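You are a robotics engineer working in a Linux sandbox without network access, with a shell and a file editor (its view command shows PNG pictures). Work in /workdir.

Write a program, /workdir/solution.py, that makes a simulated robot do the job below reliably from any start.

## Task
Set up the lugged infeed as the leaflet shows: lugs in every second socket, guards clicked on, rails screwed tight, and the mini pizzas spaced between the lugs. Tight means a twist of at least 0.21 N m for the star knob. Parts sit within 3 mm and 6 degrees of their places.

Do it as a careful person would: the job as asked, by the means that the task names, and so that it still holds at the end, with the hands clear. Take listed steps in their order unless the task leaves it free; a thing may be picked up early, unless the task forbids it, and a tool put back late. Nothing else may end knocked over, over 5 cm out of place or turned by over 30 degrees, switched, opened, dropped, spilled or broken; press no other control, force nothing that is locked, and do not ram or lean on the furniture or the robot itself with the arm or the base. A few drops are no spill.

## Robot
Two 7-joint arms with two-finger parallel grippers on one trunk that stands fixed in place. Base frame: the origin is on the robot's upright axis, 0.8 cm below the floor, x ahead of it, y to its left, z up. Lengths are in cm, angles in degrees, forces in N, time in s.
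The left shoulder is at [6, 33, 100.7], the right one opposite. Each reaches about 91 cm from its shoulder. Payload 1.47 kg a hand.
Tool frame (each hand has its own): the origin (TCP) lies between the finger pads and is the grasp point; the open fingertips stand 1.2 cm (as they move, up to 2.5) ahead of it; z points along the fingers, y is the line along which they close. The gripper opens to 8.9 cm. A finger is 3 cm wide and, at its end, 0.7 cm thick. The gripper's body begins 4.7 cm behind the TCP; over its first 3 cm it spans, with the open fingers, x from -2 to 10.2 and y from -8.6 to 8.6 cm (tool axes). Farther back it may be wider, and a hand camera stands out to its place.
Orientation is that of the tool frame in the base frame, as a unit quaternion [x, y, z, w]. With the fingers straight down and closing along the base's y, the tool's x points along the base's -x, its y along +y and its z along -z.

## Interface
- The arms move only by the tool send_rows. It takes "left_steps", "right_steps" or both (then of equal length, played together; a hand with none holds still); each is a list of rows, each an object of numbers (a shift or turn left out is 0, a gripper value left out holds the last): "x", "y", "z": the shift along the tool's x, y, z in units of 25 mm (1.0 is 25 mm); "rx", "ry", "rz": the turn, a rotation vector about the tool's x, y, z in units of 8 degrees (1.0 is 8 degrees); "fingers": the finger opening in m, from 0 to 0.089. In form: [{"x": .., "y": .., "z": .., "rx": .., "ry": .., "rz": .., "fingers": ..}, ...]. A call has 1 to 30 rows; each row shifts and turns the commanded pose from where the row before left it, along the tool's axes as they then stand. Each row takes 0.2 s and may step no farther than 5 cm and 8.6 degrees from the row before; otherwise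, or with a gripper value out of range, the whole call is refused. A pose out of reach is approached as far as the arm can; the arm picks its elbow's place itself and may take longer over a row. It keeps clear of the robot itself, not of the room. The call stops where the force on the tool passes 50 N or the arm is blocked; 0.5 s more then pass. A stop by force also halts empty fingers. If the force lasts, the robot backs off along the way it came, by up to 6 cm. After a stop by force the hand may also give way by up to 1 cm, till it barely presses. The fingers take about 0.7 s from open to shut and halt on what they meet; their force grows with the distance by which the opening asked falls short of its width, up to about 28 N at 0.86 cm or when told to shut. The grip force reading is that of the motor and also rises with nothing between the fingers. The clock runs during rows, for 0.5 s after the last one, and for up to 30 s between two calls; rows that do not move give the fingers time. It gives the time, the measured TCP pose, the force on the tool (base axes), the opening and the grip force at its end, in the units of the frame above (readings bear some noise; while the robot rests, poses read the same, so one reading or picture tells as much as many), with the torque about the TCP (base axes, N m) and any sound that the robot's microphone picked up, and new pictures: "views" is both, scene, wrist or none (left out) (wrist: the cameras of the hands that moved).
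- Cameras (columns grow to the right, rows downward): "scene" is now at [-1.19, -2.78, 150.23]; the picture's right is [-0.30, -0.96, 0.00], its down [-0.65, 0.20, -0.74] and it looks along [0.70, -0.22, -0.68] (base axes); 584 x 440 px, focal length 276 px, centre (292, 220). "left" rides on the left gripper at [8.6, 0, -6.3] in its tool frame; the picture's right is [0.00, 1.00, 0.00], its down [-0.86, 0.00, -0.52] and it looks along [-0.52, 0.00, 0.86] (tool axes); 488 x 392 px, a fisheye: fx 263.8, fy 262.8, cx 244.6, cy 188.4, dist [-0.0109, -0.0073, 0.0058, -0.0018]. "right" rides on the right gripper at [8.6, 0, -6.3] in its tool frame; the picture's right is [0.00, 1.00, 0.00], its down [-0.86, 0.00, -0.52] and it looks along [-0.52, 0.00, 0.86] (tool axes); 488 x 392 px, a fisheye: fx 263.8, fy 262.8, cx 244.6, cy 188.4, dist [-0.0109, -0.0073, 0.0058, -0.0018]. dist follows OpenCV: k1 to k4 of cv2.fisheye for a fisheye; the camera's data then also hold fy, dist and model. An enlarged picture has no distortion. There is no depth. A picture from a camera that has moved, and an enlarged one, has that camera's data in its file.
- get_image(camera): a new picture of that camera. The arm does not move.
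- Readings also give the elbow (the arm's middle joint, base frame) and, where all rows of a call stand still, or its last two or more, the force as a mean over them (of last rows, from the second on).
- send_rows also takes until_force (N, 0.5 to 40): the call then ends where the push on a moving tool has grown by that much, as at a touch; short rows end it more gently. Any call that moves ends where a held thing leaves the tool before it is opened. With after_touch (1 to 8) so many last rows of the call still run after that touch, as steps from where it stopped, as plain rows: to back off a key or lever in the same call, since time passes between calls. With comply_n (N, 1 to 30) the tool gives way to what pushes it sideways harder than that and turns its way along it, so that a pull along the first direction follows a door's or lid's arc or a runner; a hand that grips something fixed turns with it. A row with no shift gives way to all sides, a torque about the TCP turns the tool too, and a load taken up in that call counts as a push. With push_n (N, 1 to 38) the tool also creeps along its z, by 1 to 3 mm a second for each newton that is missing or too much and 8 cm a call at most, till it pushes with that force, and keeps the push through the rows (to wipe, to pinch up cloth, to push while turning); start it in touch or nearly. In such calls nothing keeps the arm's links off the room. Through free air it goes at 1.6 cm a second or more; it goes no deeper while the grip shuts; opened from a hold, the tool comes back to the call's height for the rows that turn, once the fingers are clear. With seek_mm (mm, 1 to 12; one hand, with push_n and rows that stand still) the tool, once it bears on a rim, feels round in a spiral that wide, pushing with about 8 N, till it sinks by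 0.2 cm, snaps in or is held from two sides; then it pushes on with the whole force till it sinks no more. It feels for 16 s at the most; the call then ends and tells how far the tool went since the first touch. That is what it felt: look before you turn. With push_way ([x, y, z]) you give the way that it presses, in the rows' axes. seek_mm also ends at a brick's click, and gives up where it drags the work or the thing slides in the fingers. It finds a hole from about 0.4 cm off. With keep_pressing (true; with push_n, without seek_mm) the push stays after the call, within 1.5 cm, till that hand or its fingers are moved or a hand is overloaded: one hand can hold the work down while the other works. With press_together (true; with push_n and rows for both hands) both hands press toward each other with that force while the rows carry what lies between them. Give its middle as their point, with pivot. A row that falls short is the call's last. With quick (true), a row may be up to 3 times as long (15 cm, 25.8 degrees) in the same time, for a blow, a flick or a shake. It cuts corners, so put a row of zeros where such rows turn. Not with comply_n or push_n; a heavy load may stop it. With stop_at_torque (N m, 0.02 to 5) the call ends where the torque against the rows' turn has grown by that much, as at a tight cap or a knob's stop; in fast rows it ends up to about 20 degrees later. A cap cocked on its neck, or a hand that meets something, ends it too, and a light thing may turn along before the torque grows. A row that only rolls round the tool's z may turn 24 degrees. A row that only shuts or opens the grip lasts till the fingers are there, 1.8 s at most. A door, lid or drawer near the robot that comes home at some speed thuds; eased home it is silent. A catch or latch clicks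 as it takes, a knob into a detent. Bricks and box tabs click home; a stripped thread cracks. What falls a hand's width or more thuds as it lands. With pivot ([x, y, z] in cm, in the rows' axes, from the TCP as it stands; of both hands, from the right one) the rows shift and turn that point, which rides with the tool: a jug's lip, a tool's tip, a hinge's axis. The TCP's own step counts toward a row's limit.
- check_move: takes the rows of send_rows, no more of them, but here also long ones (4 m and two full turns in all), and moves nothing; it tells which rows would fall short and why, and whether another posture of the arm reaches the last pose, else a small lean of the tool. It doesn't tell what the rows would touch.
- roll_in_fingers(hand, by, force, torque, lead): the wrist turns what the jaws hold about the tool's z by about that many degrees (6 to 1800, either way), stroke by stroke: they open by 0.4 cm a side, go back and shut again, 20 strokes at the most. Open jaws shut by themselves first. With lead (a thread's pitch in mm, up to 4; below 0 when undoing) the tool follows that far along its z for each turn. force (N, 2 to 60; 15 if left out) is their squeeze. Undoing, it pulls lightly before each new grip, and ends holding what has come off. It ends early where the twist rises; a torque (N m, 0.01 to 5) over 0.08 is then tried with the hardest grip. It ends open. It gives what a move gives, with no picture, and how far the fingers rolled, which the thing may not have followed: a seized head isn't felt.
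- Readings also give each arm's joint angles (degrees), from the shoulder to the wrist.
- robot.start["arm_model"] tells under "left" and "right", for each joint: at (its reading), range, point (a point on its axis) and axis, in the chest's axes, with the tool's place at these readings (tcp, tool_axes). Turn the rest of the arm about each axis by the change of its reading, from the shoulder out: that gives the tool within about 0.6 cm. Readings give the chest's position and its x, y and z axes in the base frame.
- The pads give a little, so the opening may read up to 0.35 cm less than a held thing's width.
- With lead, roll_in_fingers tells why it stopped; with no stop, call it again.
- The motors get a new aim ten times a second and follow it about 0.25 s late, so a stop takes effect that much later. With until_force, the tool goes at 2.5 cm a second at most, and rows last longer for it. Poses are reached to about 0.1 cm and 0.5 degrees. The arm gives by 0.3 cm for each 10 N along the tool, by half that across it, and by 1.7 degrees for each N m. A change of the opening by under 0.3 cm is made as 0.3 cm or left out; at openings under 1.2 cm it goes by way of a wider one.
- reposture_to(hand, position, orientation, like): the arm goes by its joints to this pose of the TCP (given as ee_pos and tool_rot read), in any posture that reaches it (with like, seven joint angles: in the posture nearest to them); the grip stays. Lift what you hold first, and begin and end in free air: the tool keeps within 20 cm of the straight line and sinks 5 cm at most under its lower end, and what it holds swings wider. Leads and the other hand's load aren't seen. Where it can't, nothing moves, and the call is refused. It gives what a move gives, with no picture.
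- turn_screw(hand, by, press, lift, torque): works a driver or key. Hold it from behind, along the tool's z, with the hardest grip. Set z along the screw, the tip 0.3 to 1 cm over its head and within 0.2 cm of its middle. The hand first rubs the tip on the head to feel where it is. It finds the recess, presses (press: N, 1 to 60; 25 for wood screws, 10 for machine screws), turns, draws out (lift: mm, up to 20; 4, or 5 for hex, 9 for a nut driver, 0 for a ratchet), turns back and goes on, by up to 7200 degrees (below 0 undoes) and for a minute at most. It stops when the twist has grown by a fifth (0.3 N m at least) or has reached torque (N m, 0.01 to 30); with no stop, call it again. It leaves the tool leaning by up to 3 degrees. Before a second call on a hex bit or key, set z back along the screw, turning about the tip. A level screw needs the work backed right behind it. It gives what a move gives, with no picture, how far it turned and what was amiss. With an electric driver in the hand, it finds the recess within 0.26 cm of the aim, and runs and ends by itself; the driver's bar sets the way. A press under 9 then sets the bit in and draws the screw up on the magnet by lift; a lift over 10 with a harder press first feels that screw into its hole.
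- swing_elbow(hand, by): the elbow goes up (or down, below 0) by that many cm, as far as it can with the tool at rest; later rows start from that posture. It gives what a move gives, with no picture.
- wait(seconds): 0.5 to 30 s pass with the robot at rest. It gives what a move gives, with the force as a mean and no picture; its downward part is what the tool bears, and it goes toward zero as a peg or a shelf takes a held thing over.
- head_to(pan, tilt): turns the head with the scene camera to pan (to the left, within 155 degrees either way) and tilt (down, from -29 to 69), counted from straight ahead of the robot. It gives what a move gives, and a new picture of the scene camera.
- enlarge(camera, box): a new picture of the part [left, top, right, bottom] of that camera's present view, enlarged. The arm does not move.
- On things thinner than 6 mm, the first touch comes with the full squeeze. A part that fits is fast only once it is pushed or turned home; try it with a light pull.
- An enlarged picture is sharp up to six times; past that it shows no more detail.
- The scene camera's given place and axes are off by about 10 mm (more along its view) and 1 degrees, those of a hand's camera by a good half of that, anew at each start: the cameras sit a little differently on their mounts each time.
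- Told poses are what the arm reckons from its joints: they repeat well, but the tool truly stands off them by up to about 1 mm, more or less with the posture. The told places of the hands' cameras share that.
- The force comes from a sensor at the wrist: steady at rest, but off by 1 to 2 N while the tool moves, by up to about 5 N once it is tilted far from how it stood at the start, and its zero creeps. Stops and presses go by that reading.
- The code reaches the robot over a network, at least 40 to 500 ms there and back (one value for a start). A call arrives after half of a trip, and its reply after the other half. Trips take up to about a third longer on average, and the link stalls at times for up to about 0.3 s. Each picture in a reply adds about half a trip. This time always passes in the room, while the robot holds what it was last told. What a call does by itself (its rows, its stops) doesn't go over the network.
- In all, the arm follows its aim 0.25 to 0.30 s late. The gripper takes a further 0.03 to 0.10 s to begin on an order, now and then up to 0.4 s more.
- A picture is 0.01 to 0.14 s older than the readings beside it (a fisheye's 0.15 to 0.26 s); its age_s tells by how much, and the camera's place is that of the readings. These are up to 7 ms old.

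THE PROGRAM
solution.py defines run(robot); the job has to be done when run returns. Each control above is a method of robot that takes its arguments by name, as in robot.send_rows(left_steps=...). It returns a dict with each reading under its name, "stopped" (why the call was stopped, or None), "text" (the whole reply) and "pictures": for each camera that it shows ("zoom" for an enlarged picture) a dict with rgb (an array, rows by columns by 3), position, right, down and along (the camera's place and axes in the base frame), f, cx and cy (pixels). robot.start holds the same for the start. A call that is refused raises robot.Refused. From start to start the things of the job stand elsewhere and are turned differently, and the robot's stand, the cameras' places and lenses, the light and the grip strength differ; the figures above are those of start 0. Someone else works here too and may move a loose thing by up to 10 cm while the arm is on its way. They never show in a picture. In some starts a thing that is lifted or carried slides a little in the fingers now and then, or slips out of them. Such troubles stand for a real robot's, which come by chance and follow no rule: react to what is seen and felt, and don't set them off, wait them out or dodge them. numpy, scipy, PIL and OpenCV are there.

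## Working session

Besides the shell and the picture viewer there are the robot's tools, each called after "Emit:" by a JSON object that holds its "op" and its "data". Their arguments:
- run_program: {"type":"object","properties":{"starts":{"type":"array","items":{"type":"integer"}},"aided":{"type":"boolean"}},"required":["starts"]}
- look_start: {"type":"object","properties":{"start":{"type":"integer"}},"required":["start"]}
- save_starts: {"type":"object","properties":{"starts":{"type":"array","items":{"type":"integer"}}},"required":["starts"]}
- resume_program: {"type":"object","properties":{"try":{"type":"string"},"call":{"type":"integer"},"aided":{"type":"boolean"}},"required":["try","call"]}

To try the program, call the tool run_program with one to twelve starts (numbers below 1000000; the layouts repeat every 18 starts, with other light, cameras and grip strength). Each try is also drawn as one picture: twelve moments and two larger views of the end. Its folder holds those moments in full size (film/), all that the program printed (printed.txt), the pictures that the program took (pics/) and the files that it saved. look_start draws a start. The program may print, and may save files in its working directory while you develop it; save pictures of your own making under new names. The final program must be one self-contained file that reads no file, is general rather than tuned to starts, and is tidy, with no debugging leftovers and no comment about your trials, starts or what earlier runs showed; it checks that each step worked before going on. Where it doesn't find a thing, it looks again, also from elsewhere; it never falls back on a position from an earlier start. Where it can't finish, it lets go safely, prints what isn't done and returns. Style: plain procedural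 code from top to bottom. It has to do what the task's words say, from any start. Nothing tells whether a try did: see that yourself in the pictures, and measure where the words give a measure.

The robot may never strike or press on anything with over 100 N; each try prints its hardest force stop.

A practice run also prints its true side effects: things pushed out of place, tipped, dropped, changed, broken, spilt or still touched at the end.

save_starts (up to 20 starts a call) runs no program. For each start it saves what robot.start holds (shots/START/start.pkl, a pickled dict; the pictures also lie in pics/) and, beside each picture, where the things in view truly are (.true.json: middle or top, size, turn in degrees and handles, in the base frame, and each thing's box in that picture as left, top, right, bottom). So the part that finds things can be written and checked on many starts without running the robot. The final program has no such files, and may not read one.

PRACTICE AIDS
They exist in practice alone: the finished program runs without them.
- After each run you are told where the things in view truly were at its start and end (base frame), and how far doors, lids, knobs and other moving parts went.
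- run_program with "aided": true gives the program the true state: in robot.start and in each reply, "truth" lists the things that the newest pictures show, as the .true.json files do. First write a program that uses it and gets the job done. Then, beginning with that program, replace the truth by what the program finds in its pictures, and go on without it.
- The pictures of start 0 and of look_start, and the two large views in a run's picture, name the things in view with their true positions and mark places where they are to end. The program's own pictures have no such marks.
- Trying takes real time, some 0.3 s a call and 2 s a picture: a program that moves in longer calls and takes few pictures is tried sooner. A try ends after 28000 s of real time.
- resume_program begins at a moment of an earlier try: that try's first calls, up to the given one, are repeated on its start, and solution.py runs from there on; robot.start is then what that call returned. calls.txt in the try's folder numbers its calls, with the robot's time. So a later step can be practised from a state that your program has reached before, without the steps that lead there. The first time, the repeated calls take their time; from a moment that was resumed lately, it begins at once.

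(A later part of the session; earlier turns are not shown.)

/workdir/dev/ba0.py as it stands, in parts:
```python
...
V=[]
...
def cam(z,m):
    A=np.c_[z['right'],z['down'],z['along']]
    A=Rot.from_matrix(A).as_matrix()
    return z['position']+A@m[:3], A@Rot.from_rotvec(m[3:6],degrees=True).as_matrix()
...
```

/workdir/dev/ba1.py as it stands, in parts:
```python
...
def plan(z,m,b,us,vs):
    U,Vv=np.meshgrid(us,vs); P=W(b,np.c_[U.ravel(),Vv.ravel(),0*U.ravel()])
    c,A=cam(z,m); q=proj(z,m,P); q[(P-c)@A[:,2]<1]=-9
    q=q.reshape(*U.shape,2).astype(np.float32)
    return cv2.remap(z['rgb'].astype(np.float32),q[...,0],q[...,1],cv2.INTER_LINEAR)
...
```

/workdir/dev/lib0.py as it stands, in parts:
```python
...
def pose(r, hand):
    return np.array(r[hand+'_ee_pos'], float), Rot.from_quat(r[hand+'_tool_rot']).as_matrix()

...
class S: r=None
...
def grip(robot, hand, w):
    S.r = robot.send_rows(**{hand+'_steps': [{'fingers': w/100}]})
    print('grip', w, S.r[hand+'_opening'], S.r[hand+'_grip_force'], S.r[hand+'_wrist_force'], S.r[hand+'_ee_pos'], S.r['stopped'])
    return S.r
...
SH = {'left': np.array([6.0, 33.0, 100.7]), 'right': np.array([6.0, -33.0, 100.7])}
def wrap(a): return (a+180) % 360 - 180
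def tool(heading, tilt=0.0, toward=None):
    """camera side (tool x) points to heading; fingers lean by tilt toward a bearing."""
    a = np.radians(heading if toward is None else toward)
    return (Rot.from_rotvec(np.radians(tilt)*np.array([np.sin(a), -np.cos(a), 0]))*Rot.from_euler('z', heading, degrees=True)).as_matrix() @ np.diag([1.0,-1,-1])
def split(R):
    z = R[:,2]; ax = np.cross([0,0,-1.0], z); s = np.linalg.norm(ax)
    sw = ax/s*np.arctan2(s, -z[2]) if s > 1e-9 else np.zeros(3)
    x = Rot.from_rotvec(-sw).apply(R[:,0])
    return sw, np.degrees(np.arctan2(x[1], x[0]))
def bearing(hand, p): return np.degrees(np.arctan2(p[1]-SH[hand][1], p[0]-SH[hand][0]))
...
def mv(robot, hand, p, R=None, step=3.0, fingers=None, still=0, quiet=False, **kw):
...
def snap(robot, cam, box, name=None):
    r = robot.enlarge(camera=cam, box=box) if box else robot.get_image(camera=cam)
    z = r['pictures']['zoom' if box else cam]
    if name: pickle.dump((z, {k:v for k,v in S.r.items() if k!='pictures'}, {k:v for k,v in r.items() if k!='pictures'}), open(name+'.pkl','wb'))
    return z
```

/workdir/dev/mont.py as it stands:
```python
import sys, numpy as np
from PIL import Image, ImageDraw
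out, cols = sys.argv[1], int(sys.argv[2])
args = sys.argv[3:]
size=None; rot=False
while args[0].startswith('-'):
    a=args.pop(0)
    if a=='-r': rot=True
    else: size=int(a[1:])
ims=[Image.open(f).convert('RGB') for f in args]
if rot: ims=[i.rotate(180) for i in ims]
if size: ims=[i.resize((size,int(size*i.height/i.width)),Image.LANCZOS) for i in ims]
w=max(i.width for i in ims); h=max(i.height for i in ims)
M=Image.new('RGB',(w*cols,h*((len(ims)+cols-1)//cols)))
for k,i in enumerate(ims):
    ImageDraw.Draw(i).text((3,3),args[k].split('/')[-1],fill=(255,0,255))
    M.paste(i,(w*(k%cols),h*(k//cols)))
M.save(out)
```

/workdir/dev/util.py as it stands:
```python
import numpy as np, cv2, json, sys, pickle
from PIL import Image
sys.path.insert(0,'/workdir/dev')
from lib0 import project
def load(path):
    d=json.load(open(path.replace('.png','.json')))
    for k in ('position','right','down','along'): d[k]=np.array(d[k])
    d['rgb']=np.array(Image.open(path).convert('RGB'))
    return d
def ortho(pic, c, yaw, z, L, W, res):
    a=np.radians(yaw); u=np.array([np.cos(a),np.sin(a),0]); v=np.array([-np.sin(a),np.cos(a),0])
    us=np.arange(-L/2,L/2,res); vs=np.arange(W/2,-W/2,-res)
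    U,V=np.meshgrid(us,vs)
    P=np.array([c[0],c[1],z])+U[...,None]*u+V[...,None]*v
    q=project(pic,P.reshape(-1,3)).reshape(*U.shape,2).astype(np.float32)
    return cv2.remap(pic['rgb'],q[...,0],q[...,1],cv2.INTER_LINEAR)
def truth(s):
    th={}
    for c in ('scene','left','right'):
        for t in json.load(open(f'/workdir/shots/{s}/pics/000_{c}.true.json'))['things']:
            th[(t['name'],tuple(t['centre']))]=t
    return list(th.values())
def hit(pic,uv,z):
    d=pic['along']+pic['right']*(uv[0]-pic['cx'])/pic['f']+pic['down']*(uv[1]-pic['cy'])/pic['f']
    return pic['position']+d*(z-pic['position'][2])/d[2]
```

View /workdir/pics/m.png

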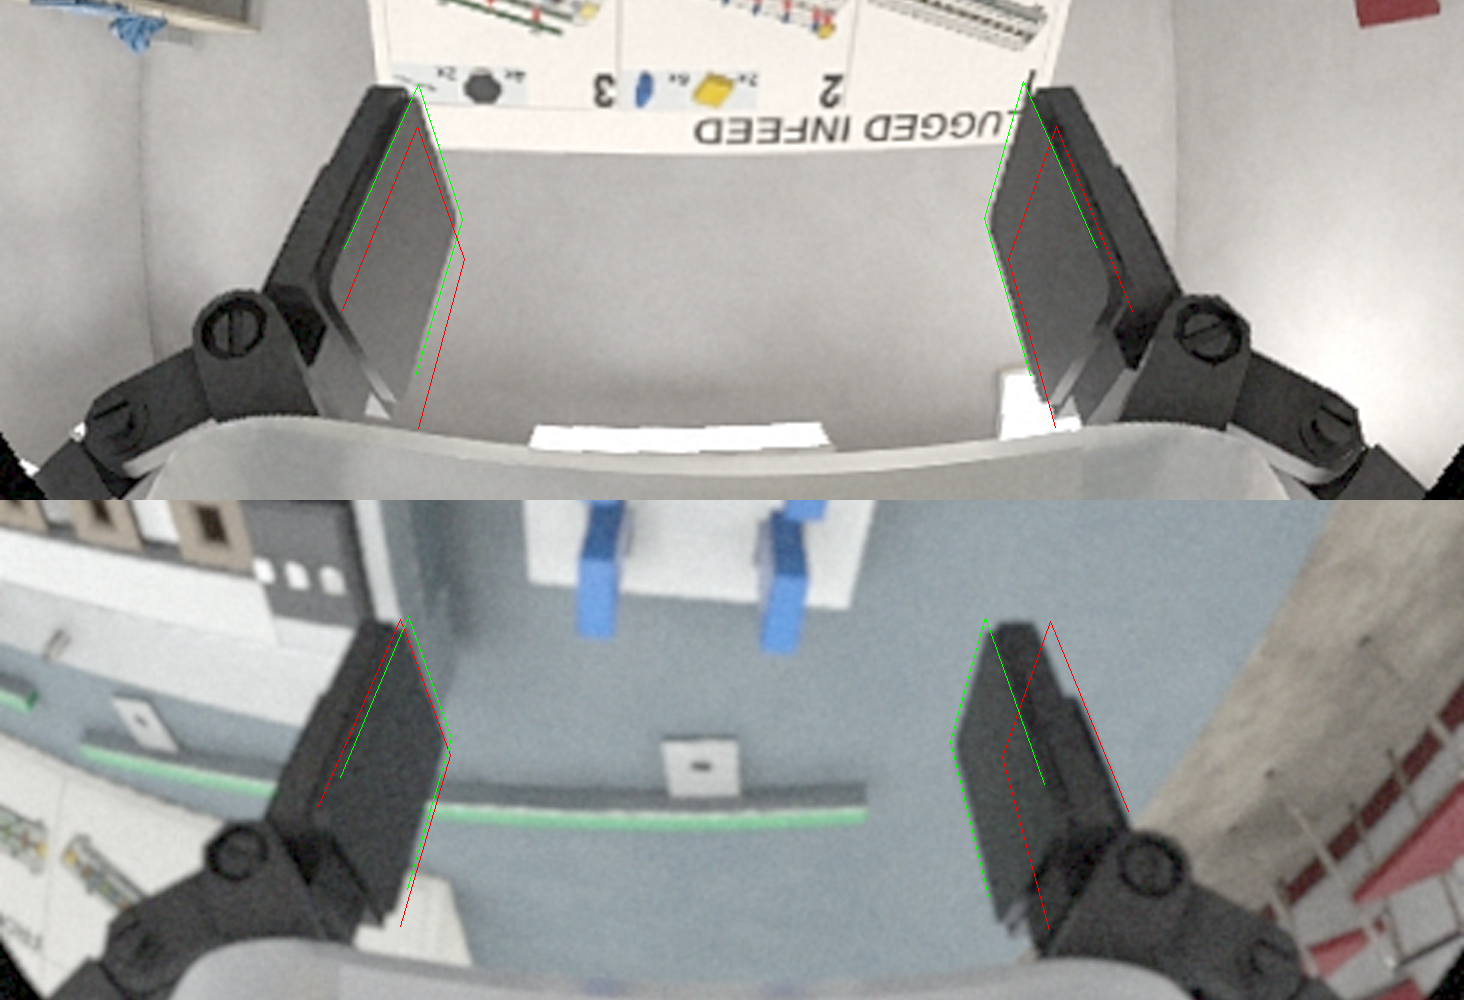

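```bash
cd /workdir; cat > dev/meas.py <<'EOF'
import sys; sys.path.insert(0,'/workdir/dev')
from ba1 import *
x=np.load('/workdir/dev/ba1.npy'); bed=x[12:16]
def mount(z): return x[:6] if z['hand']=='right' else x[6:12]
def L(P): return Rot.from_euler('z',-bed[3],degrees=True).apply(P-bed[:3])
def ray(z,uv):
    c,A=cam(z,mount(z)); d=A@np.array([(uv[0]-z['cx'])/z['f'],(uv[1]-z['cy'])/z['f'],1]); return c,d/np.linalg.norm(d)
def tri(*obs):
    M=0;b=0
    for z,uv in obs:
        c,d=ray(z,uv); Q=np.eye(3)-np.outer(d,d); M=M+Q; b=b+Q@c
    return L(np.linalg.solve(M,b))
def at(z,uv,h,axis=2):
    c,d=ray(z,uv); c2=L(c); d2=L(c+d)-c2; return c2+d2*(h-c2[axis])/d2[axis]
EOF
python3 -c "
import sys; sys.path.insert(0,'dev')
from meas import *
print('stud far',tri((V[0],(52,197)),(V[1],(908-488,187)),(V[4],(1071-976,242)),(V[5],(409,773-488))))
print('stud near',at(V[1],(537-488,146),1.0))
print('bed corner',tri((V[0],(476,189)),(V[4],(1396-976,244))),tri((V[0],(476,189)),(V[1],(839-488,472))))
print('strip corner',tri((V[0],(339,277)),(V[4],(1300-976,315)),(V[1],(785-488,410))))
print('foot',tri((V[0],(378,126)),(V[4],(1317-976,228))),tri((V[0],(296,117)),(V[4],(1255-976,222))))
k=1952/1932
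def old(n,h): 
    z=load(f'runs/003_start0/pics/{n}_zoom.png'); z['hand']=h; return z
def uv(px,py): return (487-(px*k)%488,487-(py*k)%488)
z=old('031','left')
print('stud side',[at(z,uv(*p),-6.6,1) for p in((232,1658),(266,1660),(224,1738),(264,1738),(228,1668),(270,1670))])
z=old('030','left')
print('block side',[at(z,uv(*p),-2.25,1) for p in((1612,1178),(1734,1179),(1615,1206),(1733,1207),(1620,1168))])
z=old('035','right'); v=L(np.array([54,-18.4,76]))[1]
print('knob',[at(z,uv(*p),v,1) for p in((1584,1630),(1813,1630),(1584,1708),(1813,1708),(1630,1720),(1768,1720),(1630,1812),(1768,1812))])
z=old('032','left'); u=L(np.array([61.2,20,76]))[0]
print('lug',[at(z,uv(*p),u+.5,0) for p in((763,1663),(822,1658),(777,1770),(835,1757))], L(np.array([61.2,20,80])))
z=V[5]
for h in (-4.77+.3,): print('tab',[at(z,p,h) for p in((239,623-488),(213,646-488),(260,651-488),(221,588-488),(266,592-488),(231,623-488),(247,623-488))], at(V[4],(1448-976,153),h))
print('bar',[at(z,p,-4.77+1.5) for p in((130,547-488),(128,560-488),(128,565-488))])
us=np.arange(24,33,.015); vs=np.arange(4,-4,-.015)
ims=[]
for k,h in((3,0),(3,1.0),(4,0.8)):
    b=bed.copy(); b[2]+=h; o=plan(V[k],x[:6],b,us,vs); o=(255*(o/255)**.6).astype(np.uint8)
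    for u in range(25,33): 
        for v in range(-3,4): cv2.drawMarker(o,(int((u-24)/.015),int((4-v)/.015)),(255,0,0),cv2.MARKER_CROSS,7)
    ims.append(o)
Image.fromarray(np.hstack(ims)).save('pics/m.png')
"
```

```text
stud far [15.039  6.548  1.513]
stud near [15.034 -6.67   1.   ]
bed corner [31.045  8.428  0.4  ] [31.063  8.425  0.336]
strip corner [26.57   4.324  0.332]
foot [27.953 10.287 -3.816] [24.079 10.206 -3.635]
stud side [array([-15.324,  -6.6  ,   1.62 ]), array([-14.714,  -6.6  ,   1.587]), array([-15.31 ,  -6.6  ,   0.215]), array([-14.581,  -6.6  ,   0.221]), array([-15.376,  -6.6  ,   1.448]), array([-14.621,  -6.6  ,   1.416])]
block side [array([-30.536,  -2.25 ,   1.055]), array([-27.229,  -2.25 ,   1.041]), array([-30.529,  -2.25 ,   0.348]), array([-27.299,  -2.25 ,   0.342]), array([-30.29 ,  -2.25 ,   1.304])]
knob [array([  0.393, -11.57 ,  -2.119]), array([  3.557, -11.57 ,  -2.154]), array([  0.375, -11.57 ,  -3.202]), array([  3.554, -11.57 ,  -3.217]), array([  1.021, -11.57 ,  -3.372]), array([  2.938, -11.57 ,  -3.379]), array([  1.003, -11.57 ,  -4.66 ]), array([  2.931, -11.57 ,  -4.652])]
lug [array([-36.4  , -10.027,   0.508]), array([-36.4  ,  -7.186,   0.351]), array([-36.4  , -10.52 ,  -2.501]), array([-36.4  ,  -7.596,  -2.752])] [-36.9    -8.569   0.431]
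tab [array([ 5.847, 16.181, -4.47 ]), array([ 4.339, 14.548, -4.47 ]), array([ 7.364, 14.541, -4.47 ]), array([ 4.478, 18.282, -4.47 ]), array([ 7.367, 18.328, -4.47 ]), array([ 5.338, 16.128, -4.47 ]), array([ 6.356, 16.234, -4.47 ])] [36.032 16.191 -4.47 ]
bar [array([-1.106, 19.382, -3.27 ]), array([-1.149, 18.589, -3.27 ]), array([-1.119, 18.288, -3.27 ])]
```

View /workdir/pics/m.png

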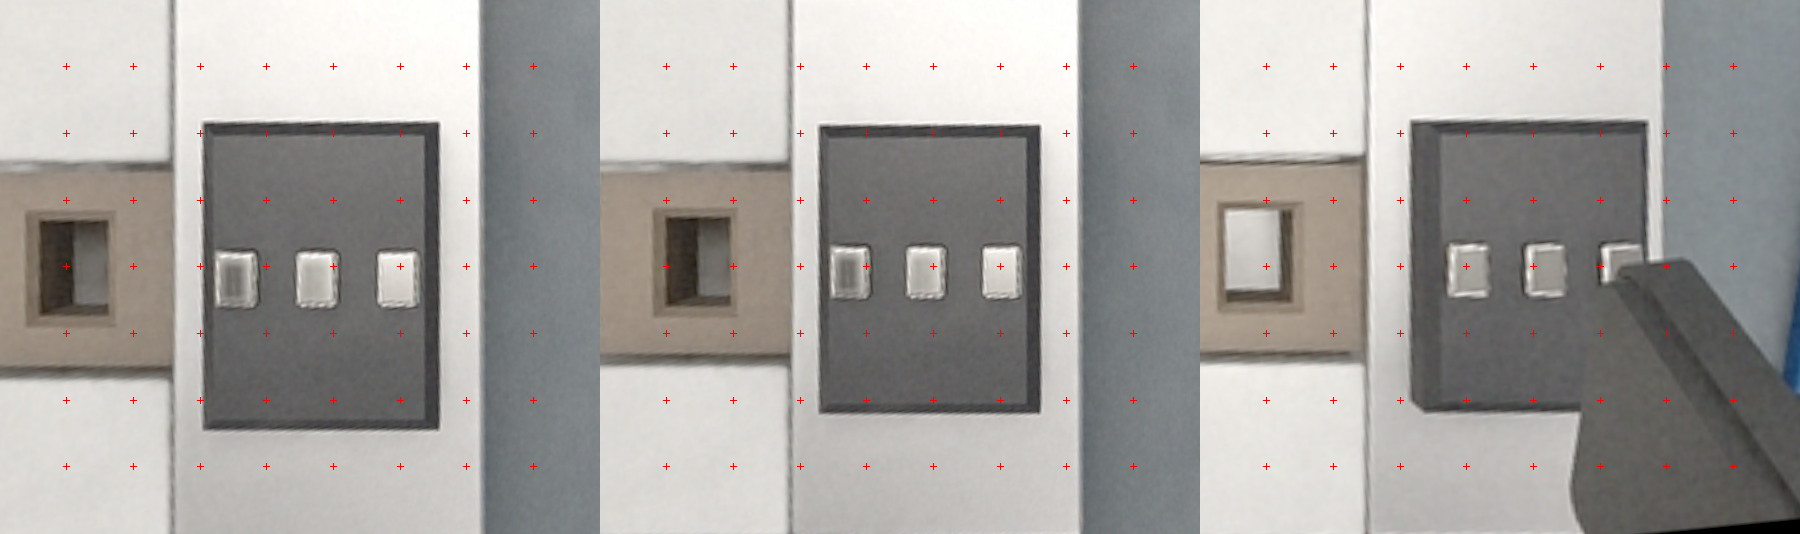

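```bash
cd /workdir; cat >> dev/lib0.py <<'EOF'

BED = np.array([65.725,-17.61,79.55,-96.21])
def B(u,v,z): return Rot.from_euler('z',BED[3],degrees=True).apply([u,v,z])+BED[:3]
def Binv(p): return Rot.from_euler('z',-BED[3],degrees=True).apply(np.array(p)-BED[:3])
H = BED[3]+90
def tipz(w): return np.sqrt(5.5**2-(w/2-.9)**2)-3.0
UP=np.array([0,0,1.0])
def extra(r):
    std=('time','left_','right_','chest','head','left j','right j')
    return [l for l in r['text'].split('\n') if not l.startswith(std)]
def tr(robot,name,near=None,cam='scene'):
    T=[t for t in robot.get_image(camera=cam)['truth'] if name in t['name']]
    if near is not None: T=sorted(T,key=lambda t:np.linalg.norm(np.array(t['centre'])-near))[:1]
    for t in T: print('   truth',t['name'],t['centre'],'bed',np.round(Binv(t['centre']),2),t['yaw'],t['tilt'],t['foot_top_z'],{k:v for k,v in t.items() if k not in('name','centre','size','yaw','tilt','foot_top_z')})
    return T
def rel(robot,hand,d,step=3.0,**kw):
    p,R=pose(S.r,hand); r=mv(robot,hand,p+np.array(d,float),R,step,**kw); e=extra(r)
    if e: print('   ',e)
    return r
EOF
cat > dev/e3.py <<'EOF'
def run(robot):
    S.r = robot.start
    mv(robot,'left',[45,45,105],tool(0))
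    mv(robot,'right',[42,-15,105],tool(-15,45))
    R=Rot.from_euler('z',-15,degrees=True).as_matrix()@np.array([[.7071,0,-.7071],[.7071,0,.7071],[0,1,0]]).T
    R[:,1]=np.cross(R[:,2],R[:,0])
    mv(robot,'right',[45,-10,105],R)
    r = robot.head_to(pan=-15, tilt=45); pic = r['pictures']['scene']
    for w in (8.9, 2.5):
        grip(robot,'right',w)
        snap(robot,'scene',[260,175,390,265],f'grip{w}')
    mv(robot,'right',[45,-55,100],tool(0,0))
    # lug
    h='left'; R=tool(H)
    L=B(-36.9,-8.55,0.45)
    mv(robot,h,L+[0,0,6],R,fingers=3)
    mv(robot,h,L+[0,0,0.5],R); mv(robot,h,L+[0,0,0.5],R)
    grip(robot,h,0)
    for i in range(4): rel(robot,h,[0,0,.3])
    rel(robot,h,[0,0,7])
    snap(robot,h,[165,140,325,300],'lughand')
    T=B(-25,0,3.2+.5)
    mv(robot,h,T+[0,0,4],R); mv(robot,h,T+[0,0,2],R); mv(robot,h,T+[0,0,2],R)
    snap(robot,h,[165,140,325,300],'lughover')
    for d in (1.4,1.1,.8,.5,.2,0,-.2): print(extra(mv(robot,h,T+[0,0,d],R,until_force=15)))
    grip(robot,h,3); rel(robot,h,[0,0,6]); tr(robot,'lug',T,h)
    # guard
    G=np.array([53.6,5.3,76.8]); R=tool(-7)
    mv(robot,h,G+[0,0,10],R,fingers=6); mv(robot,h,G+[0,0,1.1],R); grip(robot,h,0)
    rel(robot,h,[0,0,10])
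    R=tool(H); T=B(-28.98,0,2.3+1.1)
    mv(robot,h,T+[0,0,4],R); mv(robot,h,T+[0,0,2],R); mv(robot,h,T+[0,0,2],R)
    snap(robot,h,[145,120,345,320],'guardhover')
    for d in (1.1,.8,.6,.4,.2,0,-.2,-.4,-.6): print(extra(mv(robot,h,T+[0,0,d],R,until_force=30)))
    mv(robot,h,T,R); grip(robot,h,5); rel(robot,h,[0,0,6]); tr(robot,'guard',T,h)
    mv(robot,'left',[45,45,105],tool(0))
    # pizza
    h='right'; Z=np.array([52.5,-55.2,75.6]); R=tool(0)
    mv(robot,h,Z+[0,0,8],R,fingers=6.6); mv(robot,h,Z+[0,0,2.2+.25],R)
    for w in (5.9,5.6,5.3,5.0):
        grip(robot,h,w); S.r=robot.wait(seconds=.5); print(S.r[h+'_opening'],S.r[h+'_grip_force'],extra(S.r))
        if w<5.5:
            rel(robot,h,[0,0,1]); tr(robot,'pizza',Z,h); rel(robot,h,[0,0,-1])
    grip(robot,h,6.6); rel(robot,h,[0,0,10])
    # knob
    K=np.array([54,-18.4,77.5]); R=tool(0)
    mv(robot,h,K+[0,0,10],R,fingers=5); mv(robot,h,K+[0,0,1.3],R); snap(robot,h,[165,140,325,300],'knob0'); grip(robot,h,0); rel(robot,h,[0,0,10])
    T=B(15,-6.55,1.55+2.7+1.3)
    mv(robot,h,T+[0,0,3],R); mv(robot,h,T+[0,0,1],R); mv(robot,h,T+[0,0,1],R);  snap(robot,h,[165,140,325,300],'knob1')
    rel(robot,h,[0,0,-1.6],step=.1,until_force=4); tr(robot,'knob',T,h)
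    for i in range(4):
        S.r=robot.roll_in_fingers(hand=h,by=[180,900,1800,1800][i],force=20,torque=.3,lead=1.25); print(S.r['time'],S.r[h+'_ee_pos'],S.r[h+'_tool_rot'],S.r[h+'_opening'],S.r[h+'_torque'],S.r['stopped'],extra(S.r)); tr(robot,'knob',T,h)
    rel(robot,h,[0,0,10])
EOF
cat dev/lib0.py dev/e3.py > solution.py
```

```text
(no output)
```

Emit:
{"op": "run_program", "data": {"starts": [0], "aided": true}}

```text
start 0: the program ran to its end; ended at 277 s after 94 calls; force stops 0; side effects: none; picture: runs/009_start0/film.png
truly, at the start (base frame, cm): pusher lug middle [61.8, 25.0, 77.7], turned -96.0 degrees; pusher lug middle [61.2, 20.0, 77.7], turned -96.0 degrees; pusher lug middle [66.2, 24.5, 77.7], turned -96.0 degrees; pusher lug middle [65.7, 19.5, 77.7], turned -96.0 degrees; pusher lug middle [70.7, 24.0, 77.7], turned -96.0 degrees; pusher lug middle [70.2, 19.0, 77.7], turned -96.0 degrees; guide rail middle [84.9, 6.4, 75.6], turned -88.0 degrees; guide rail middle [80.2, -40.2, 75.6], turned -96.0 degrees; pepperoni mini pizza middle [52.5, -55.2, 76.5], turned -105.0 degrees; spinach mini pizza middle [65.8, -67.2, 76.5], turned -55.0 degrees; pepperoni mini pizza middle [50.3, -62.9, 76.5], turned -5.0 degrees; spinach mini pizza middle [60.2, -57.3, 76.5], turned 45.0 degrees; pepperoni mini pizza middle [67.9, -59.4, 76.5], turned 95.0 degrees; sprocket guard middle [53.6, 5.3, 75.8], turned -97.0 degrees; sprocket guard middle [50.5, -31.0, 75.8], turned -33.0 degrees; star knob middle [54.0, -18.4, 76.2], turned -90.0 degrees
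truly, at the end (base frame, cm): pusher lug middle [61.8, 25.0, 77.7], turned -96.0 degrees; pusher lug middle [68.4, 7.2, 80.4], turned -96.0 degrees; pusher lug middle [66.2, 24.5, 77.7], turned -96.0 degrees; pusher lug middle [65.7, 19.5, 77.7], turned -96.0 degrees; pusher lug middle [70.7, 24.0, 77.7], turned -96.0 degrees; pusher lug middle [70.2, 19.0, 77.7], turned -96.0 degrees; guide rail middle [84.9, 6.4, 75.6], turned -88.0 degrees; guide rail middle [80.2, -40.2, 75.6], turned -96.0 degrees; pepperoni mini pizza middle [52.5, -55.2, 76.5], turned -105.0 degrees; spinach mini pizza middle [65.8, -67.2, 76.5], turned -55.0 degrees; pepperoni mini pizza middle [50.3, -62.9, 76.5], turned -5.0 degrees; spinach mini pizza middle [60.2, -57.3, 76.5], turned 45.0 degrees; pepperoni mini pizza middle [67.9, -59.4, 76.5], turned 95.0 degrees; sprocket guard middle [68.8, 11.1, 81.0], turned -96.0 degrees; sprocket guard middle [50.5, -31.0, 75.8], turned -33.0 degrees; star knob middle [57.6, -31.9, 81.7], turned -90.0 degrees
F [0.5, -0.6, -0.2] J [ 134  -30 -110  116  -34   58   41] t 97.4
mv right [ 54.  -18.4  78.8] err [-0.1   0.24  0.05] [0.  0.  0.1] None F [0.2, 0.2, 0.5] J [ 142  -39 -121  118  -45   49   48] t 98.7
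grip 0 3.08 27.8 [0.2, -0.1, 0.2] [53.9, -18.2, 78.86] None
mv right [ 53.9  -18.2   88.86] err [ 0.02 -0.18 -0.06] [ 0.2  0.3 -0.1] None F [0.1, -0.3, -0.9] J [ 133  -29 -108  115  -32   59   40] t 101.3
mv right [ 57.59 -31.81  88.1 ] err [-0.    0.11  0.1 ] [ 0.2 -0.3  0.1] None F [0.2, 0.3, -0.1] J [ 121  -32 -111  112  -35   60   26] t 103.0
mv right [ 57.59 -31.81  86.1 ] err [ 0.03 -0.07 -0.01] [-0.3  0.3  0.1] None F [0.3, 0.2, -0.1] J [ 123  -34 -114  113  -38   58   27] t 103.8
mv right [ 57.59 -31.81  86.1 ] err [ 0.04  0.02 -0.01] [ 0.1 -0.3  0.1] None F [0.1, -0.1, -0.4] J [ 123  -34 -114  113  -38   57   27] t 104.7
mv right [ 57.63 -31.79  84.49] err [-0.09 -0.08  0.64] [-0.1  0.1 -0.1] stopped in row 11 (right hand): the force on the tool changed by as much as was asked; the commanded pose now lies on the row's line, as far along as the tool got F [0.1, -0.2, 0.0] J [ 123  -35 -115  114  -38   56   28] t 107.7
    ["stopped in row 11 (right hand): the force on the tool changed by as much as was asked; the commanded pose now lies on the row's line, as far along as the tool got"]
   truth star knob [57.6, -31.9, 82.4] bed [15.09 -6.53  2.85] -91.0 0 [81.1, 83.8] {}
124.8 [57.52, -31.9, 85.09] [1.0, -0.003, 0.003, -0.004] 4.56 [0.0, 0.03, 0.01] None ['fingers rolled: 180.0', 'strokes: 3']
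   truth star knob [57.6, -31.9, 82.4] bed [15.09 -6.53  2.85] 89.0 0 [81.0, 83.7] {}
188.0 [57.64, -31.91, 84.77] [1.0, -0.006, 0.003, -0.009] 4.56 [-0.01, 0.0, 0.0] None ['fingers rolled: 900.0', 'strokes: 7']
   truth star knob [57.6, -31.9, 82.0] bed [15.09 -6.53  2.45] -91.0 0 [80.7, 83.4] {}
253.9 [57.52, -31.85, 84.44] [-0.335, 0.942, 0.004, 0.009] 4.56 [0.01, 0.03, -0.01] None ['fingers rolled: 1040.0', 'strokes: 7']
   truth star knob [57.6, -31.9, 81.7] bed [15.09 -6.53  2.15] -52.0 0 [80.3, 83.0] {}
275.5 [57.62, -31.89, 84.49] [1.0, 0.009, 0.006, -0.002] 4.56 [0.0, 0.03, 0.01] the twist at the wrist rose to the torque asked for ['fingers rolled: 21.0', 'strokes: 2', 'stopped: the twist at the wrist rose to the torque asked for']
   truth star knob [57.6, -31.9, 81.7] bed [15.09 -6.53  2.15] -90.0 0 [80.3, 83.0] {}
mv right [ 57.62 -31.89  94.49] err [ 0.   -0.05  0.03] [ 0.1  0.  -0.1] None F [0.2, -0.2, 0.0] J [113 -42 -93 106 -44  75  30] t 277.1
```

```bash
cd /workdir/runs/009_start0; head -n -14 printed.txt | sed 's/; the commanded pose now lies.*tool got//; s/ J \[.*\] t / t /' | grep -v '^\[\]' | cut -c1-220; Z=(pics/*_zoom.png); python3 /workdir/dev/mont.py /workdir/pics/m.png 3 ${Z[@]:0:2} ${Z[@]:3:4}
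```

```text
mv left [ 45.  45. 105.] err [-0.07  0.04  0.05] [ 0.2 -0.2  0.2] None F [0.2, -0.3, -0.1] t 5.2
mv right [ 42. -15. 105.] err [0.01 0.   0.04] [-0.2 -0.2  0.1] None F [-0.9, -0.6, 0.7] t 12.7
mv right [ 45. -10. 105.] err [-0.04  0.11 -0.03] [ 0.2  0.3 -0. ] None F [-0.9, -1.2, 0.0] t 17.1
grip 8.9 8.88 0.1 [-0.8, -1.3, 0.0] [44.97, -9.92, 104.98] None
grip 2.5 2.49 0.0 [-0.9, -1.3, 0.0] [44.97, -9.92, 104.98] None
mv right [ 45. -55. 100.] err [-0.04 -0.03 -0.16] [ 0.   0.3 -0.1] None F [0.0, -0.1, 0.1] t 26.0
mv left [61.22 20.   86.  ] err [ 0.05 -0.06 -0.04] [-0.3  0.4  0.3] None F [-0.5, 0.3, 0.1] t 29.3
mv left [61.22 20.   80.5 ] err [-0.04  0.08  0.06] [ 0.1 -0.2 -0.3] None F [-0.1, -0.1, 0.5] t 30.3
mv left [61.22 20.   80.5 ] err [-0.01 -0.03  0.  ] [ 0.2 -0.1  0.3] None F [-0.1, -0.1, 0.0] t 31.1
grip 0 1.01 27.7 [-0.2, 0.3, 0.0] [61.21, 19.99, 80.5] None
mv left [61.21 19.99 80.8 ] err [-0.01 -0.01 -0.08] [0. 0. 0.] None F [-0.1, 0.1, 0.1] t 33.3
mv left [61.2  19.98 81.02] err [-0.01  0.01  0.03] [0. 0. 0.] None F [-0.2, -0.2, -0.2] t 34.1
mv left [61.19 19.99 81.35] err [ 0.01 -0.01  0.  ] [0. 0. 0.] None F [-0.2, 0.1, 0.1] t 35.0
mv left [61.2  19.98 81.65] err [ 0.06 -0.01  0.04] [0. 0. 0.] None F [-0.1, -0.1, -0.1] t 35.8
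mv left [61.26 19.97 88.69] err [-0.04  0.03 -0.04] [0. 0. 0.] None F [0.1, 0.0, -0.1] t 37.0
mv left [68.43  7.24 87.25] err [-0.01 -0.02  0.08] [-0.2  0.2  0.1] None F [-0.1, 0.2, -0.1] t 38.9
mv left [68.43  7.24 85.25] err [ 0.01  0.04 -0.09] [ 0.2 -0.  -0.3] None F [-0.2, 0.1, 0.0] t 39.9
mv left [68.43  7.24 85.25] err [-0.03 -0.08  0.03] [-0.3  0.1  0.1] None F [-0.3, 0.0, 0.0] t 40.7
mv left [68.43  7.24 84.65] err [0.03 0.03 0.  ] [ 0.2 -0.   0.1] None F [0.0, 0.0, 0.2] t 41.8
mv left [68.43  7.24 84.35] err [ 0.04  0.02 -0.02] [ 0.2 -0.   0.1] None F [-0.3, 0.0, 0.2] t 42.6
mv left [68.43  7.24 84.05] err [-0.06  0.02 -0.01] [-0.2  0.1 -0.4] None F [0.0, 0.3, 0.0] t 43.5
mv left [68.43  7.24 83.75] err [-0.02  0.02  0.08] [-0.4 -0.3  0.1] None F [-0.3, 0.4, 0.0] t 44.3
mv left [68.43  7.24 83.45] err [ 0.01 -0.03 -0.02] [0.4 0.2 0.1] None F [-2.0, 0.2, 0.3] t 45.1
mv left [68.43  7.24 83.25] err [ 0.    0.01 -0.04] [-0.3 -0.1  0.1] None F [-1.0, 0.4, -0.1] t 46.0
mv left [68.43  7.24 83.05] err [ 0.   -0.03  0.15] [ 0.3 -0.1 -0.4] None F [-0.9, 0.4, 1.8] t 46.8
grip 3 3.0 0.1 [-0.3, 0.1, 0.5] [68.4, 7.24, 83.1] None
mv left [68.4   7.24 89.1 ] err [ 0.07 -0.01 -0.05] [-0.1 -0.1 -0. ] None F [-0.5, 0.1, -0.3] t 48.8
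   truth pusher lug [68.4, 7.1, 80.4] bed [-2.485e+01 -1.000e-02  8.500e-01] -97.0 0 [78.1, 82.7] {}
mv left [53.6  5.3 86.8] err [-0.01 -0.05  0.1 ] [0.4 0.2 0.3] None F [-0.1, -0.2, 0.3] t 51.0
mv left [53.6  5.3 77.9] err [-0.01 -0.07 -0.01] [-0.3  0.  -0.2] None F [0.0, 0.1, 0.1] t 52.5
grip 0 4.0 27.9 [-0.3, -0.2, 0.3] [53.58, 5.26, 77.9] None
mv left [53.58  5.26 87.9 ] err [0.06 0.04 0.05] [-0.  -0.1  0. ] None F [-0.1, 0.0, 0.0] t 55.8
mv left [68.86 11.2  86.95] err [-0.08  0.   -0.13] [-0.4 -0.2  0.1] None F [-0.2, -0.4, -0.3] t 57.6
mv left [68.86 11.2  84.95] err [0.06 0.06 0.03] [0.4 0.2 0.1] None F [-0.2, 0.2, -0.2] t 58.6
mv left [68.86 11.2  84.95] err [-0.01 -0.07  0.  ] [-0.1  0.3 -0.4] None F [-0.3, 0.4, -0.1] t 59.5
mv left [68.86 11.2  84.05] err [-0.04  0.08  0.01] [-0.  -0.3  0.3] None F [-0.1, 0.3, -0.1] t 60.7
mv left [68.86 11.2  83.75] err [-0.04 -0.06 -0.03] [ 0.   0.2 -0.3] None F [-0.1, -0.2, 0.2] t 61.5
mv left [68.86 11.2  83.55] err [ 0.03 -0.01 -0.01] [0.  0.2 0.3] None F [-0.3, -0.1, -0.3] t 62.4
mv left [68.86 11.2  83.35] err [ 0.   -0.02  0.05] [-0.1 -0.3  0.3] None F [-0.2, -0.4, 0.1] t 63.2
mv left [68.86 11.2  83.15] err [ 0.02 -0.03 -0.05] [ 0.1 -0.  -0.3] None F [-1.0, -2.2, 0.0] t 64.5
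mv left [68.86 11.2  82.95] err [ 0.02 -0.01  0.09] [-0.1  0.   0.3] None F [-1.6, -2.3, 1.6] t 65.3
mv left [68.86 11.2  82.75] err [ 0.03 -0.03  0.29] [ 0.1 -0.1 -0.2] None F [-3.0, -2.1, 4.1] t 66.1
mv left [68.86 11.2  82.55] err [ 0.04 -0.02  0.48] [-0.1  0.  -0.2] None F [-4.8, -1.0, 10.1] t 67.0
mv left [68.86 11.2  82.35] err [ 0.04 -0.03  0.66] [-0.1 -0.1  0.1] None F [-10.6, 0.1, 19.9] t 68.0
mv left [68.86 11.2  82.95] err [ 0.04 -0.02  0.07] [-0.1 -0.2  0.1] None F [-8.2, -0.5, 19.2] t 68.8
grip 5 4.96 0.1 [0.6, 2.2, -0.9] [68.9, 11.33, 82.98] None
mv left [68.9  11.33 88.98] err [-0.1   0.02 -1.6 ] [0.5 0.4 0. ] None F [0.0, 0.4, -0.2] t 71.7
   truth sprocket guard [68.8, 11.1, 81.0] bed [-28.87  -0.05   1.45] -96.0 0 [80.0, 82.0] {}
mv left [ 45.  45. 105.] err [ 0.07  0.04 -0.09] [ 0.  -0.2 -0.5] None F [-0.3, -0.3, -0.2] t 75.6
mv right [ 52.5 -55.2  83.6] err [0.07 0.01 0.15] [ 0.  -0.1  0. ] None F [0.1, 0.0, 0.1] t 78.2
mv right [ 52.5  -55.2   78.05] err [0.09 0.02 0.02] [0.1 0.  0. ] None F [0.3, 0.0, 0.4] t 79.2
grip 5.9 5.88 0.0 [0.0, 0.0, 0.1] [52.53, -55.16, 78.01] None
5.88 0.0 []
grip 5.6 5.57 0.2 [0.1, 0.0, 0.2] [52.53, -55.16, 78.01] None
5.57 0.0 []
grip 5.3 5.32 0.7 [0.0, -0.1, 0.3] [52.53, -55.16, 78.02] None
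5.32 0.2 []
mv right [ 52.53 -55.16  79.02] err [-0.04 -0.04 -0.02] [0.1 0.  0. ] None F [0.1, -0.1, -0.1] t 86.6
   truth pepperoni mini pizza [52.5, -55.2, 77.5] bed [38.8  -9.08 -2.05] -105.0 0 [76.6, 78.3] {}
mv right [ 52.49 -55.2   78.  ] err [0.06 0.03 0.06] [-0.1 -0.   0.1] None F [0.1, -0.2, 0.6] t 87.7
grip 5.0 5.04 1.1 [0.1, -0.2, 0.9] [52.54, -55.21, 78.08] None
5.04 1.0 []
mv right [ 52.54 -55.21  79.08] err [-0.06  0.   -0.08] [0.1 0.  0. ] None F [0.1, -0.2, -0.3] t 90.7
   truth pepperoni mini pizza [52.5, -55.2, 77.4] bed [38.8  -9.08 -2.15] -105.0 0 [76.6, 78.3] {}
mv right [ 52.48 -55.21  78.  ] err [0.1  0.02 0.06] [-0.1 -0.   0.1] None F [0.4, -0.2, 0.3] t 91.7
grip 6.6 6.64 0.0 [0.2, -0.2, 0.2] [52.55, -55.2, 78.07] None
mv right [ 52.55 -55.2   88.07] err [-0.06 -0.07 -0.04] [ 0.  -0.1 -0.1] None F [0.1, -0.1, -0.4] t 94.2
mv right [ 54.  -18.4  87.5] err [ 0.15 -0.02  0.07] [-0.1 -0.1 -0.1] None F [0.5, -0.6, -0.2] t 97.4
mv right [ 54.  -18.4  78.8] err [-0.1   0.24  0.05] [0.  0.  0.1] None F [0.2, 0.2, 0.5] t 98.7
grip 0 3.08 27.8 [0.2, -0.1, 0.2] [53.9, -18.2, 78.86] None
mv right [ 53.9  -18.2   88.86] err [ 0.02 -0.18 -0.06] [ 0.2  0.3 -0.1] None F [0.1, -0.3, -0.9] t 101.3
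mv right [ 57.59 -31.81  88.1 ] err [-0.    0.11  0.1 ] [ 0.2 -0.3  0.1] None F [0.2, 0.3, -0.1] t 103.0
```

View /workdir/pics/m.png

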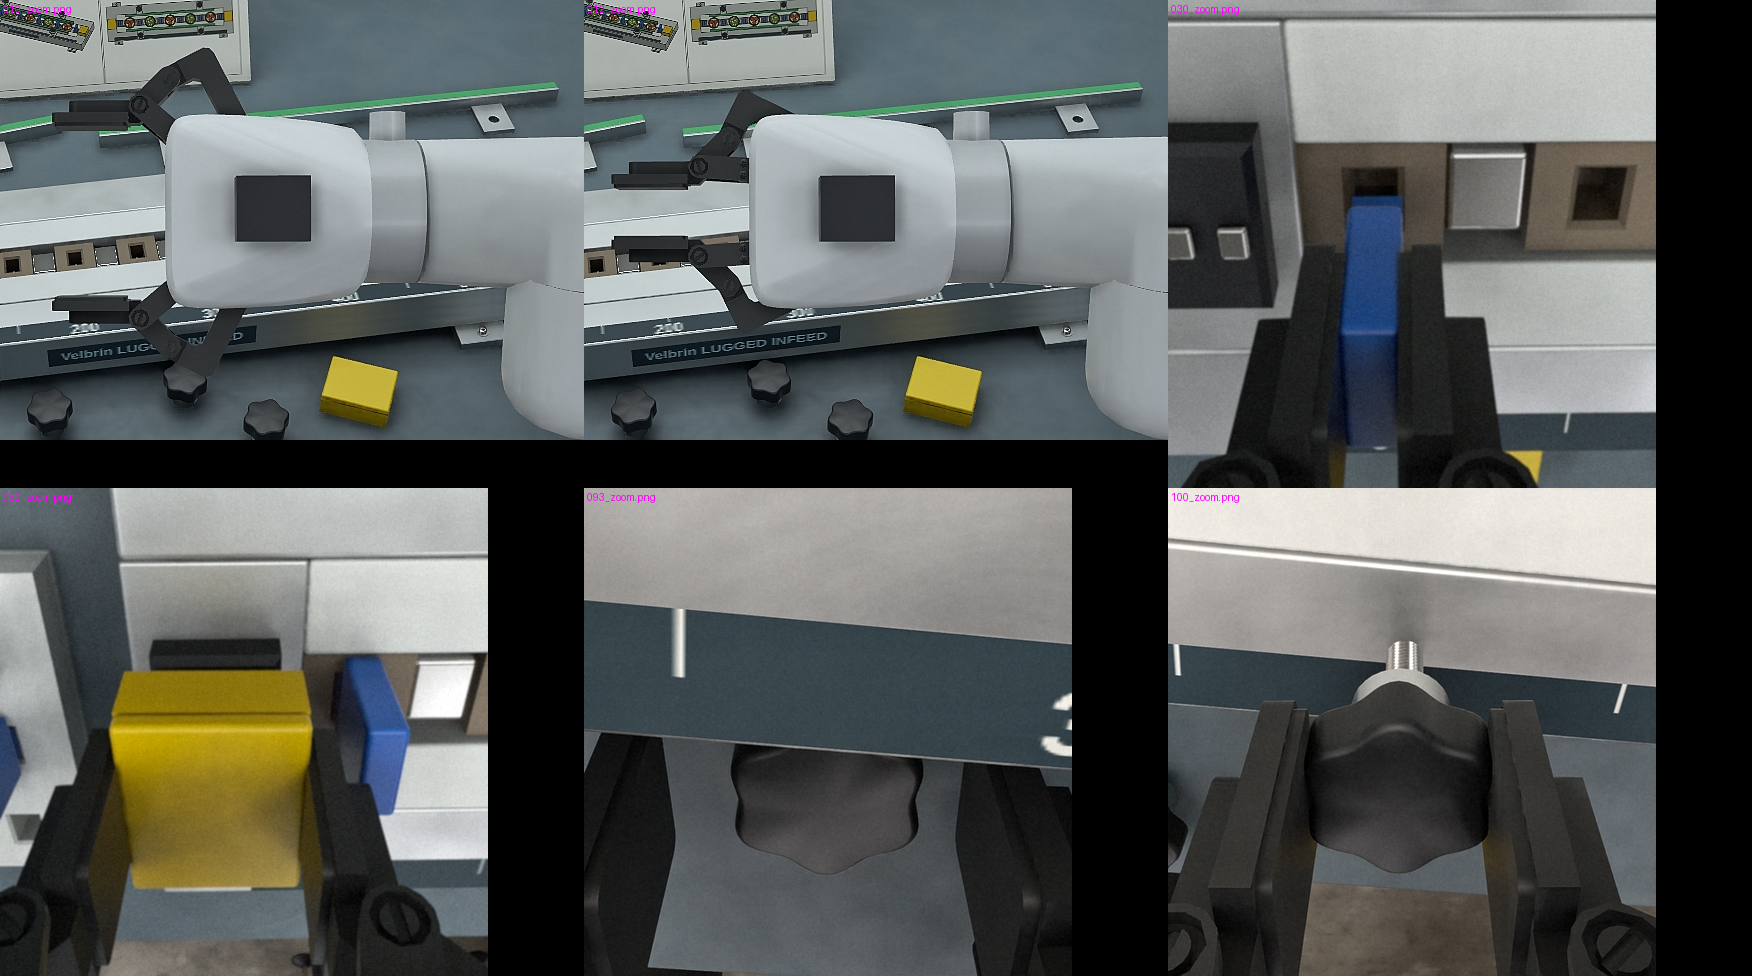

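```bash
cd /workdir; cat > dev/layouts.py <<'EOF'
import sys,os; sys.path.insert(0,'/workdir/dev')
from util import *
from lib0 import *
np.set_printoptions(suppress=True,precision=1,linewidth=170)
STANDS=list(range(18))+[32,68]
def bed_of(s):
    T=truth(s); Lg=np.array([t['centre'] for t in T if t['name']=='pusher lug'])
    c=Lg.mean(0); y0=[t['yaw'] for t in T if t['name']=='pusher lug'][0]
    q=Rot.from_euler('z',-y0,degrees=True).apply(Lg-c); m=np.c_[np.sign(q[:,0])*2.5,np.round(q[:,1]/4.5)*4.5]
    yaw=y0+np.degrees(np.sum(m[:,0]*q[:,1]-m[:,1]*q[:,0])/np.sum(m*m))
    return np.r_[c+Rot.from_euler('z',yaw,degrees=True).apply([39.4,4.05,1.85]),yaw],T
def Wb(b,p): return Rot.from_euler('z',b[3],degrees=True).apply(p)+b[:3]
def Lb(b,p): return Rot.from_euler('z',-b[3],degrees=True).apply(np.array(p)-b[:3])
def stretch(hand,p,z):
    a=p-24.68*z-SH[hand]; al=a@z
    return np.hypot(al,np.linalg.norm(a-al*z)-7.6)
def zdir(t,toward): return tool(0,t,toward)[:,2]
def need(hand,tip,toward,lim=64.2,ahead=2.4):
    for t in range(0,75):
        z=zdir(t,toward)
        if stretch(hand,tip-ahead*z,z)<lim: return t
    return 99
if __name__=='__main__':
  for s in STANDS:
    b,T=bed_of(s); print(s,'bed',b,end=' | ')
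    for t in T:
        if t['name']=='guide rail':
            r=np.r_[t['centre'],t['yaw']]; bar=Wb(r,[0,1.95,-.3]); h=min(SH,key=lambda h:np.linalg.norm(bar-SH[h]))
            tw=(t['yaw']+180)%180-90
            print('rail',Lb(b,bar)[:2],round(wrap(t['yaw']-b[3])),h[0],need(h,bar,tw,ahead=2.0),end=' ')
    print('| studs',[min(need(h,p,bearing(h,p),ahead=1.8) for h in SH) for p in (Wb(b,[u,6.55,3.5]) for u in(-15,15))],end=' ')
    print('farbar',min(need(h,Wb(b,[0,3.8,2]),b[3]+90) for h in SH),'guards',[Lb(b,t['centre'])[:2] for t in T if 'guard' in t['name']])
EOF
python3 dev/layouts.py | sed 's/array//g'
```

```text
0 bed [ 65.7 -17.6  79.5 -96.3] | rail [-26.2  18.4] 8 l 38 rail [20.9 18.9] 0 r 11 | studs [6, 0] farbar 0 guards [([-21.4, -14.5]), ([ 15. , -13.6])]
1 bed [ 66.9  -5.7  78.3 -90.8] | rail [-28.   16.9] -8 l 17 rail [27.1 19.1] 2 r 18 | studs [1, 0] farbar 0 guards [([-19.5, -12.3]), ([ 21.3, -14.8])]
2 bed [ 68.5  -0.3  78.  -87. ] | rail [-28.1  16.4] 9 l 14 rail [21.4 20.4] -1 r 36 | studs [0, 2] farbar 6 guards [([-18.1, -12.6]), ([ 14.3, -11.8])]
3 bed [ 67.2 -11.9  78.  -96.4] | rail [-23.9  19. ] 5 l 42 rail [27.9 17.6] -7 r 10 | studs [10, 0] farbar 0 guards [([-18.9, -15.1]), ([ 12.7, -13.8])]
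4 bed [ 67.9  -4.   78.5 -90. ] | rail [-25.5  21.4] 0 l 32 rail [25.9 19.6] 4 r 24 | studs [2, 0] farbar 1 guards [([-17.5, -12.6]), ([ 22. , -15.5])]
5 bed [ 66.7   6.4  78.5 -88. ] | rail [-26.2  16.9] 7 l 12 rail [26.4 16.4] 0 r 18 | studs [0, 2] farbar 0 guards [([-15.6, -14.1]), ([ 17.2, -14.7])]
6 bed [ 68.8  -7.2  78.1 -85.6] | rail [-23.3  18.8] 0 l 24 rail [23.8 18. ] -9 r 27 | studs [3, 0] farbar 1 guards [([-17.8, -11.7]), ([ 10.4, -13.3])]
7 bed [ 65.7 -10.7  78.  -92.8] | rail [-28.3  18.7] -7 l 23 rail [22.9 17. ] 6 r 9 | studs [4, 0] farbar 0 guards [([-18.1, -15.3]), ([ 16.7, -13. ])]
8 bed [ 66.9  -2.7  79.  -90.4] | rail [-29.1  17.3] 1 l 16 rail [17.6 20.9] -3 r 28 | studs [0, 0] farbar 1 guards [([-18.4, -12.1]), ([ 18.1, -13.4])]
9 bed [ 68.3  -7.2  78.7 -94.7] | rail [-22.5  17. ] -7 l 29 rail [28.8 18. ] -3 r 15 | studs [8, 0] farbar 0 guards [([-19.4, -15.1]), ([ 20.6, -14.2])]
10 bed [ 68.    1.6  79.7 -92. ] | rail [-25.4  20.2] -1 l 29 rail [27.1 20.7] -4 r 25 | studs [0, 0] farbar 4 guards [([-17.3, -14.5]), ([ 17.7, -15.4])]
11 bed [ 66.6 -15.3  78.  -94.5] | rail [-23.3  19.7] -3 l 42 rail [22.2 18.4] 5 r 13 | studs [9, 0] farbar 0 guards [([-17.4, -14. ]), ([ 12.4, -12.7])]
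12 bed [ 66.2 -11.5  78.  -89.1] | rail [-21.4  18.1] -8 l 24 rail [25.7 17.5] 9 r 16 | studs [3, 0] farbar 0 guards [([-16.3, -12.2]), ([ 16.2, -12.2])]
13 bed [ 71.3  -5.5  78.1 -94.5] | rail [-26.4  13.8] -177 l 26 rail [27.8 18.6] 3 r 25 | studs [13, 1] farbar 7 guards [([-13.8, -11.4]), ([ 14.7, -14. ])]
14 bed [ 75.7  -3.9  79.5 -86.8] | rail [-22.4  16.2] -9 l 38 rail [28.5 18.5] 1 r 99 | studs [16, 16] farbar 18 guards [([-17.5, -14.6]), ([ 18.3, -13.6])]
15 bed [ 65.  -13.7  78.5 -94.3] | rail [-26.   17.6] 8 l 26 rail [23.1 21.2] 0 r 16 | studs [6, 0] farbar 0 guards [([-15.6, -14.5]), ([ 18.5, -13.8])]
16 bed [ 67.4   0.6  79.6 -88.8] | rail [-26.8  17.5] -5 l 16 rail [23.4 17.6] -2 r 20 | studs [0, 0] farbar 4 guards [([-21.2, -12.6]), ([ 17.6, -13.4])]
17 bed [  50.9  -41.5   78.1 -132.1] | rail [-25.2  16.4] 4 r 6 rail [21.  20.9] 2 r 0 | studs [0, 0] farbar 0 guards [([-11.9, -14.3]), ([ 22.1, -16. ])]
32 bed [ 66.3 -14.4  78.2 -86.7] | rail [-22.4  16.1] -9 l 17 rail [28.5 18.3] 1 r 22 | studs [5, 0] farbar 0 guards [([-17.4, -14.8]), ([ 18.3, -13.7])]
68 bed [  50.5  -49.2   78.1 -131.7] | rail [-22.4  16.1] -9 r 2 rail [28.6 18.2] 1 r 0 | studs [0, 0] farbar 0 guards [([-17.5, -14.8]), ([ 18.3, -13.9])]
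```

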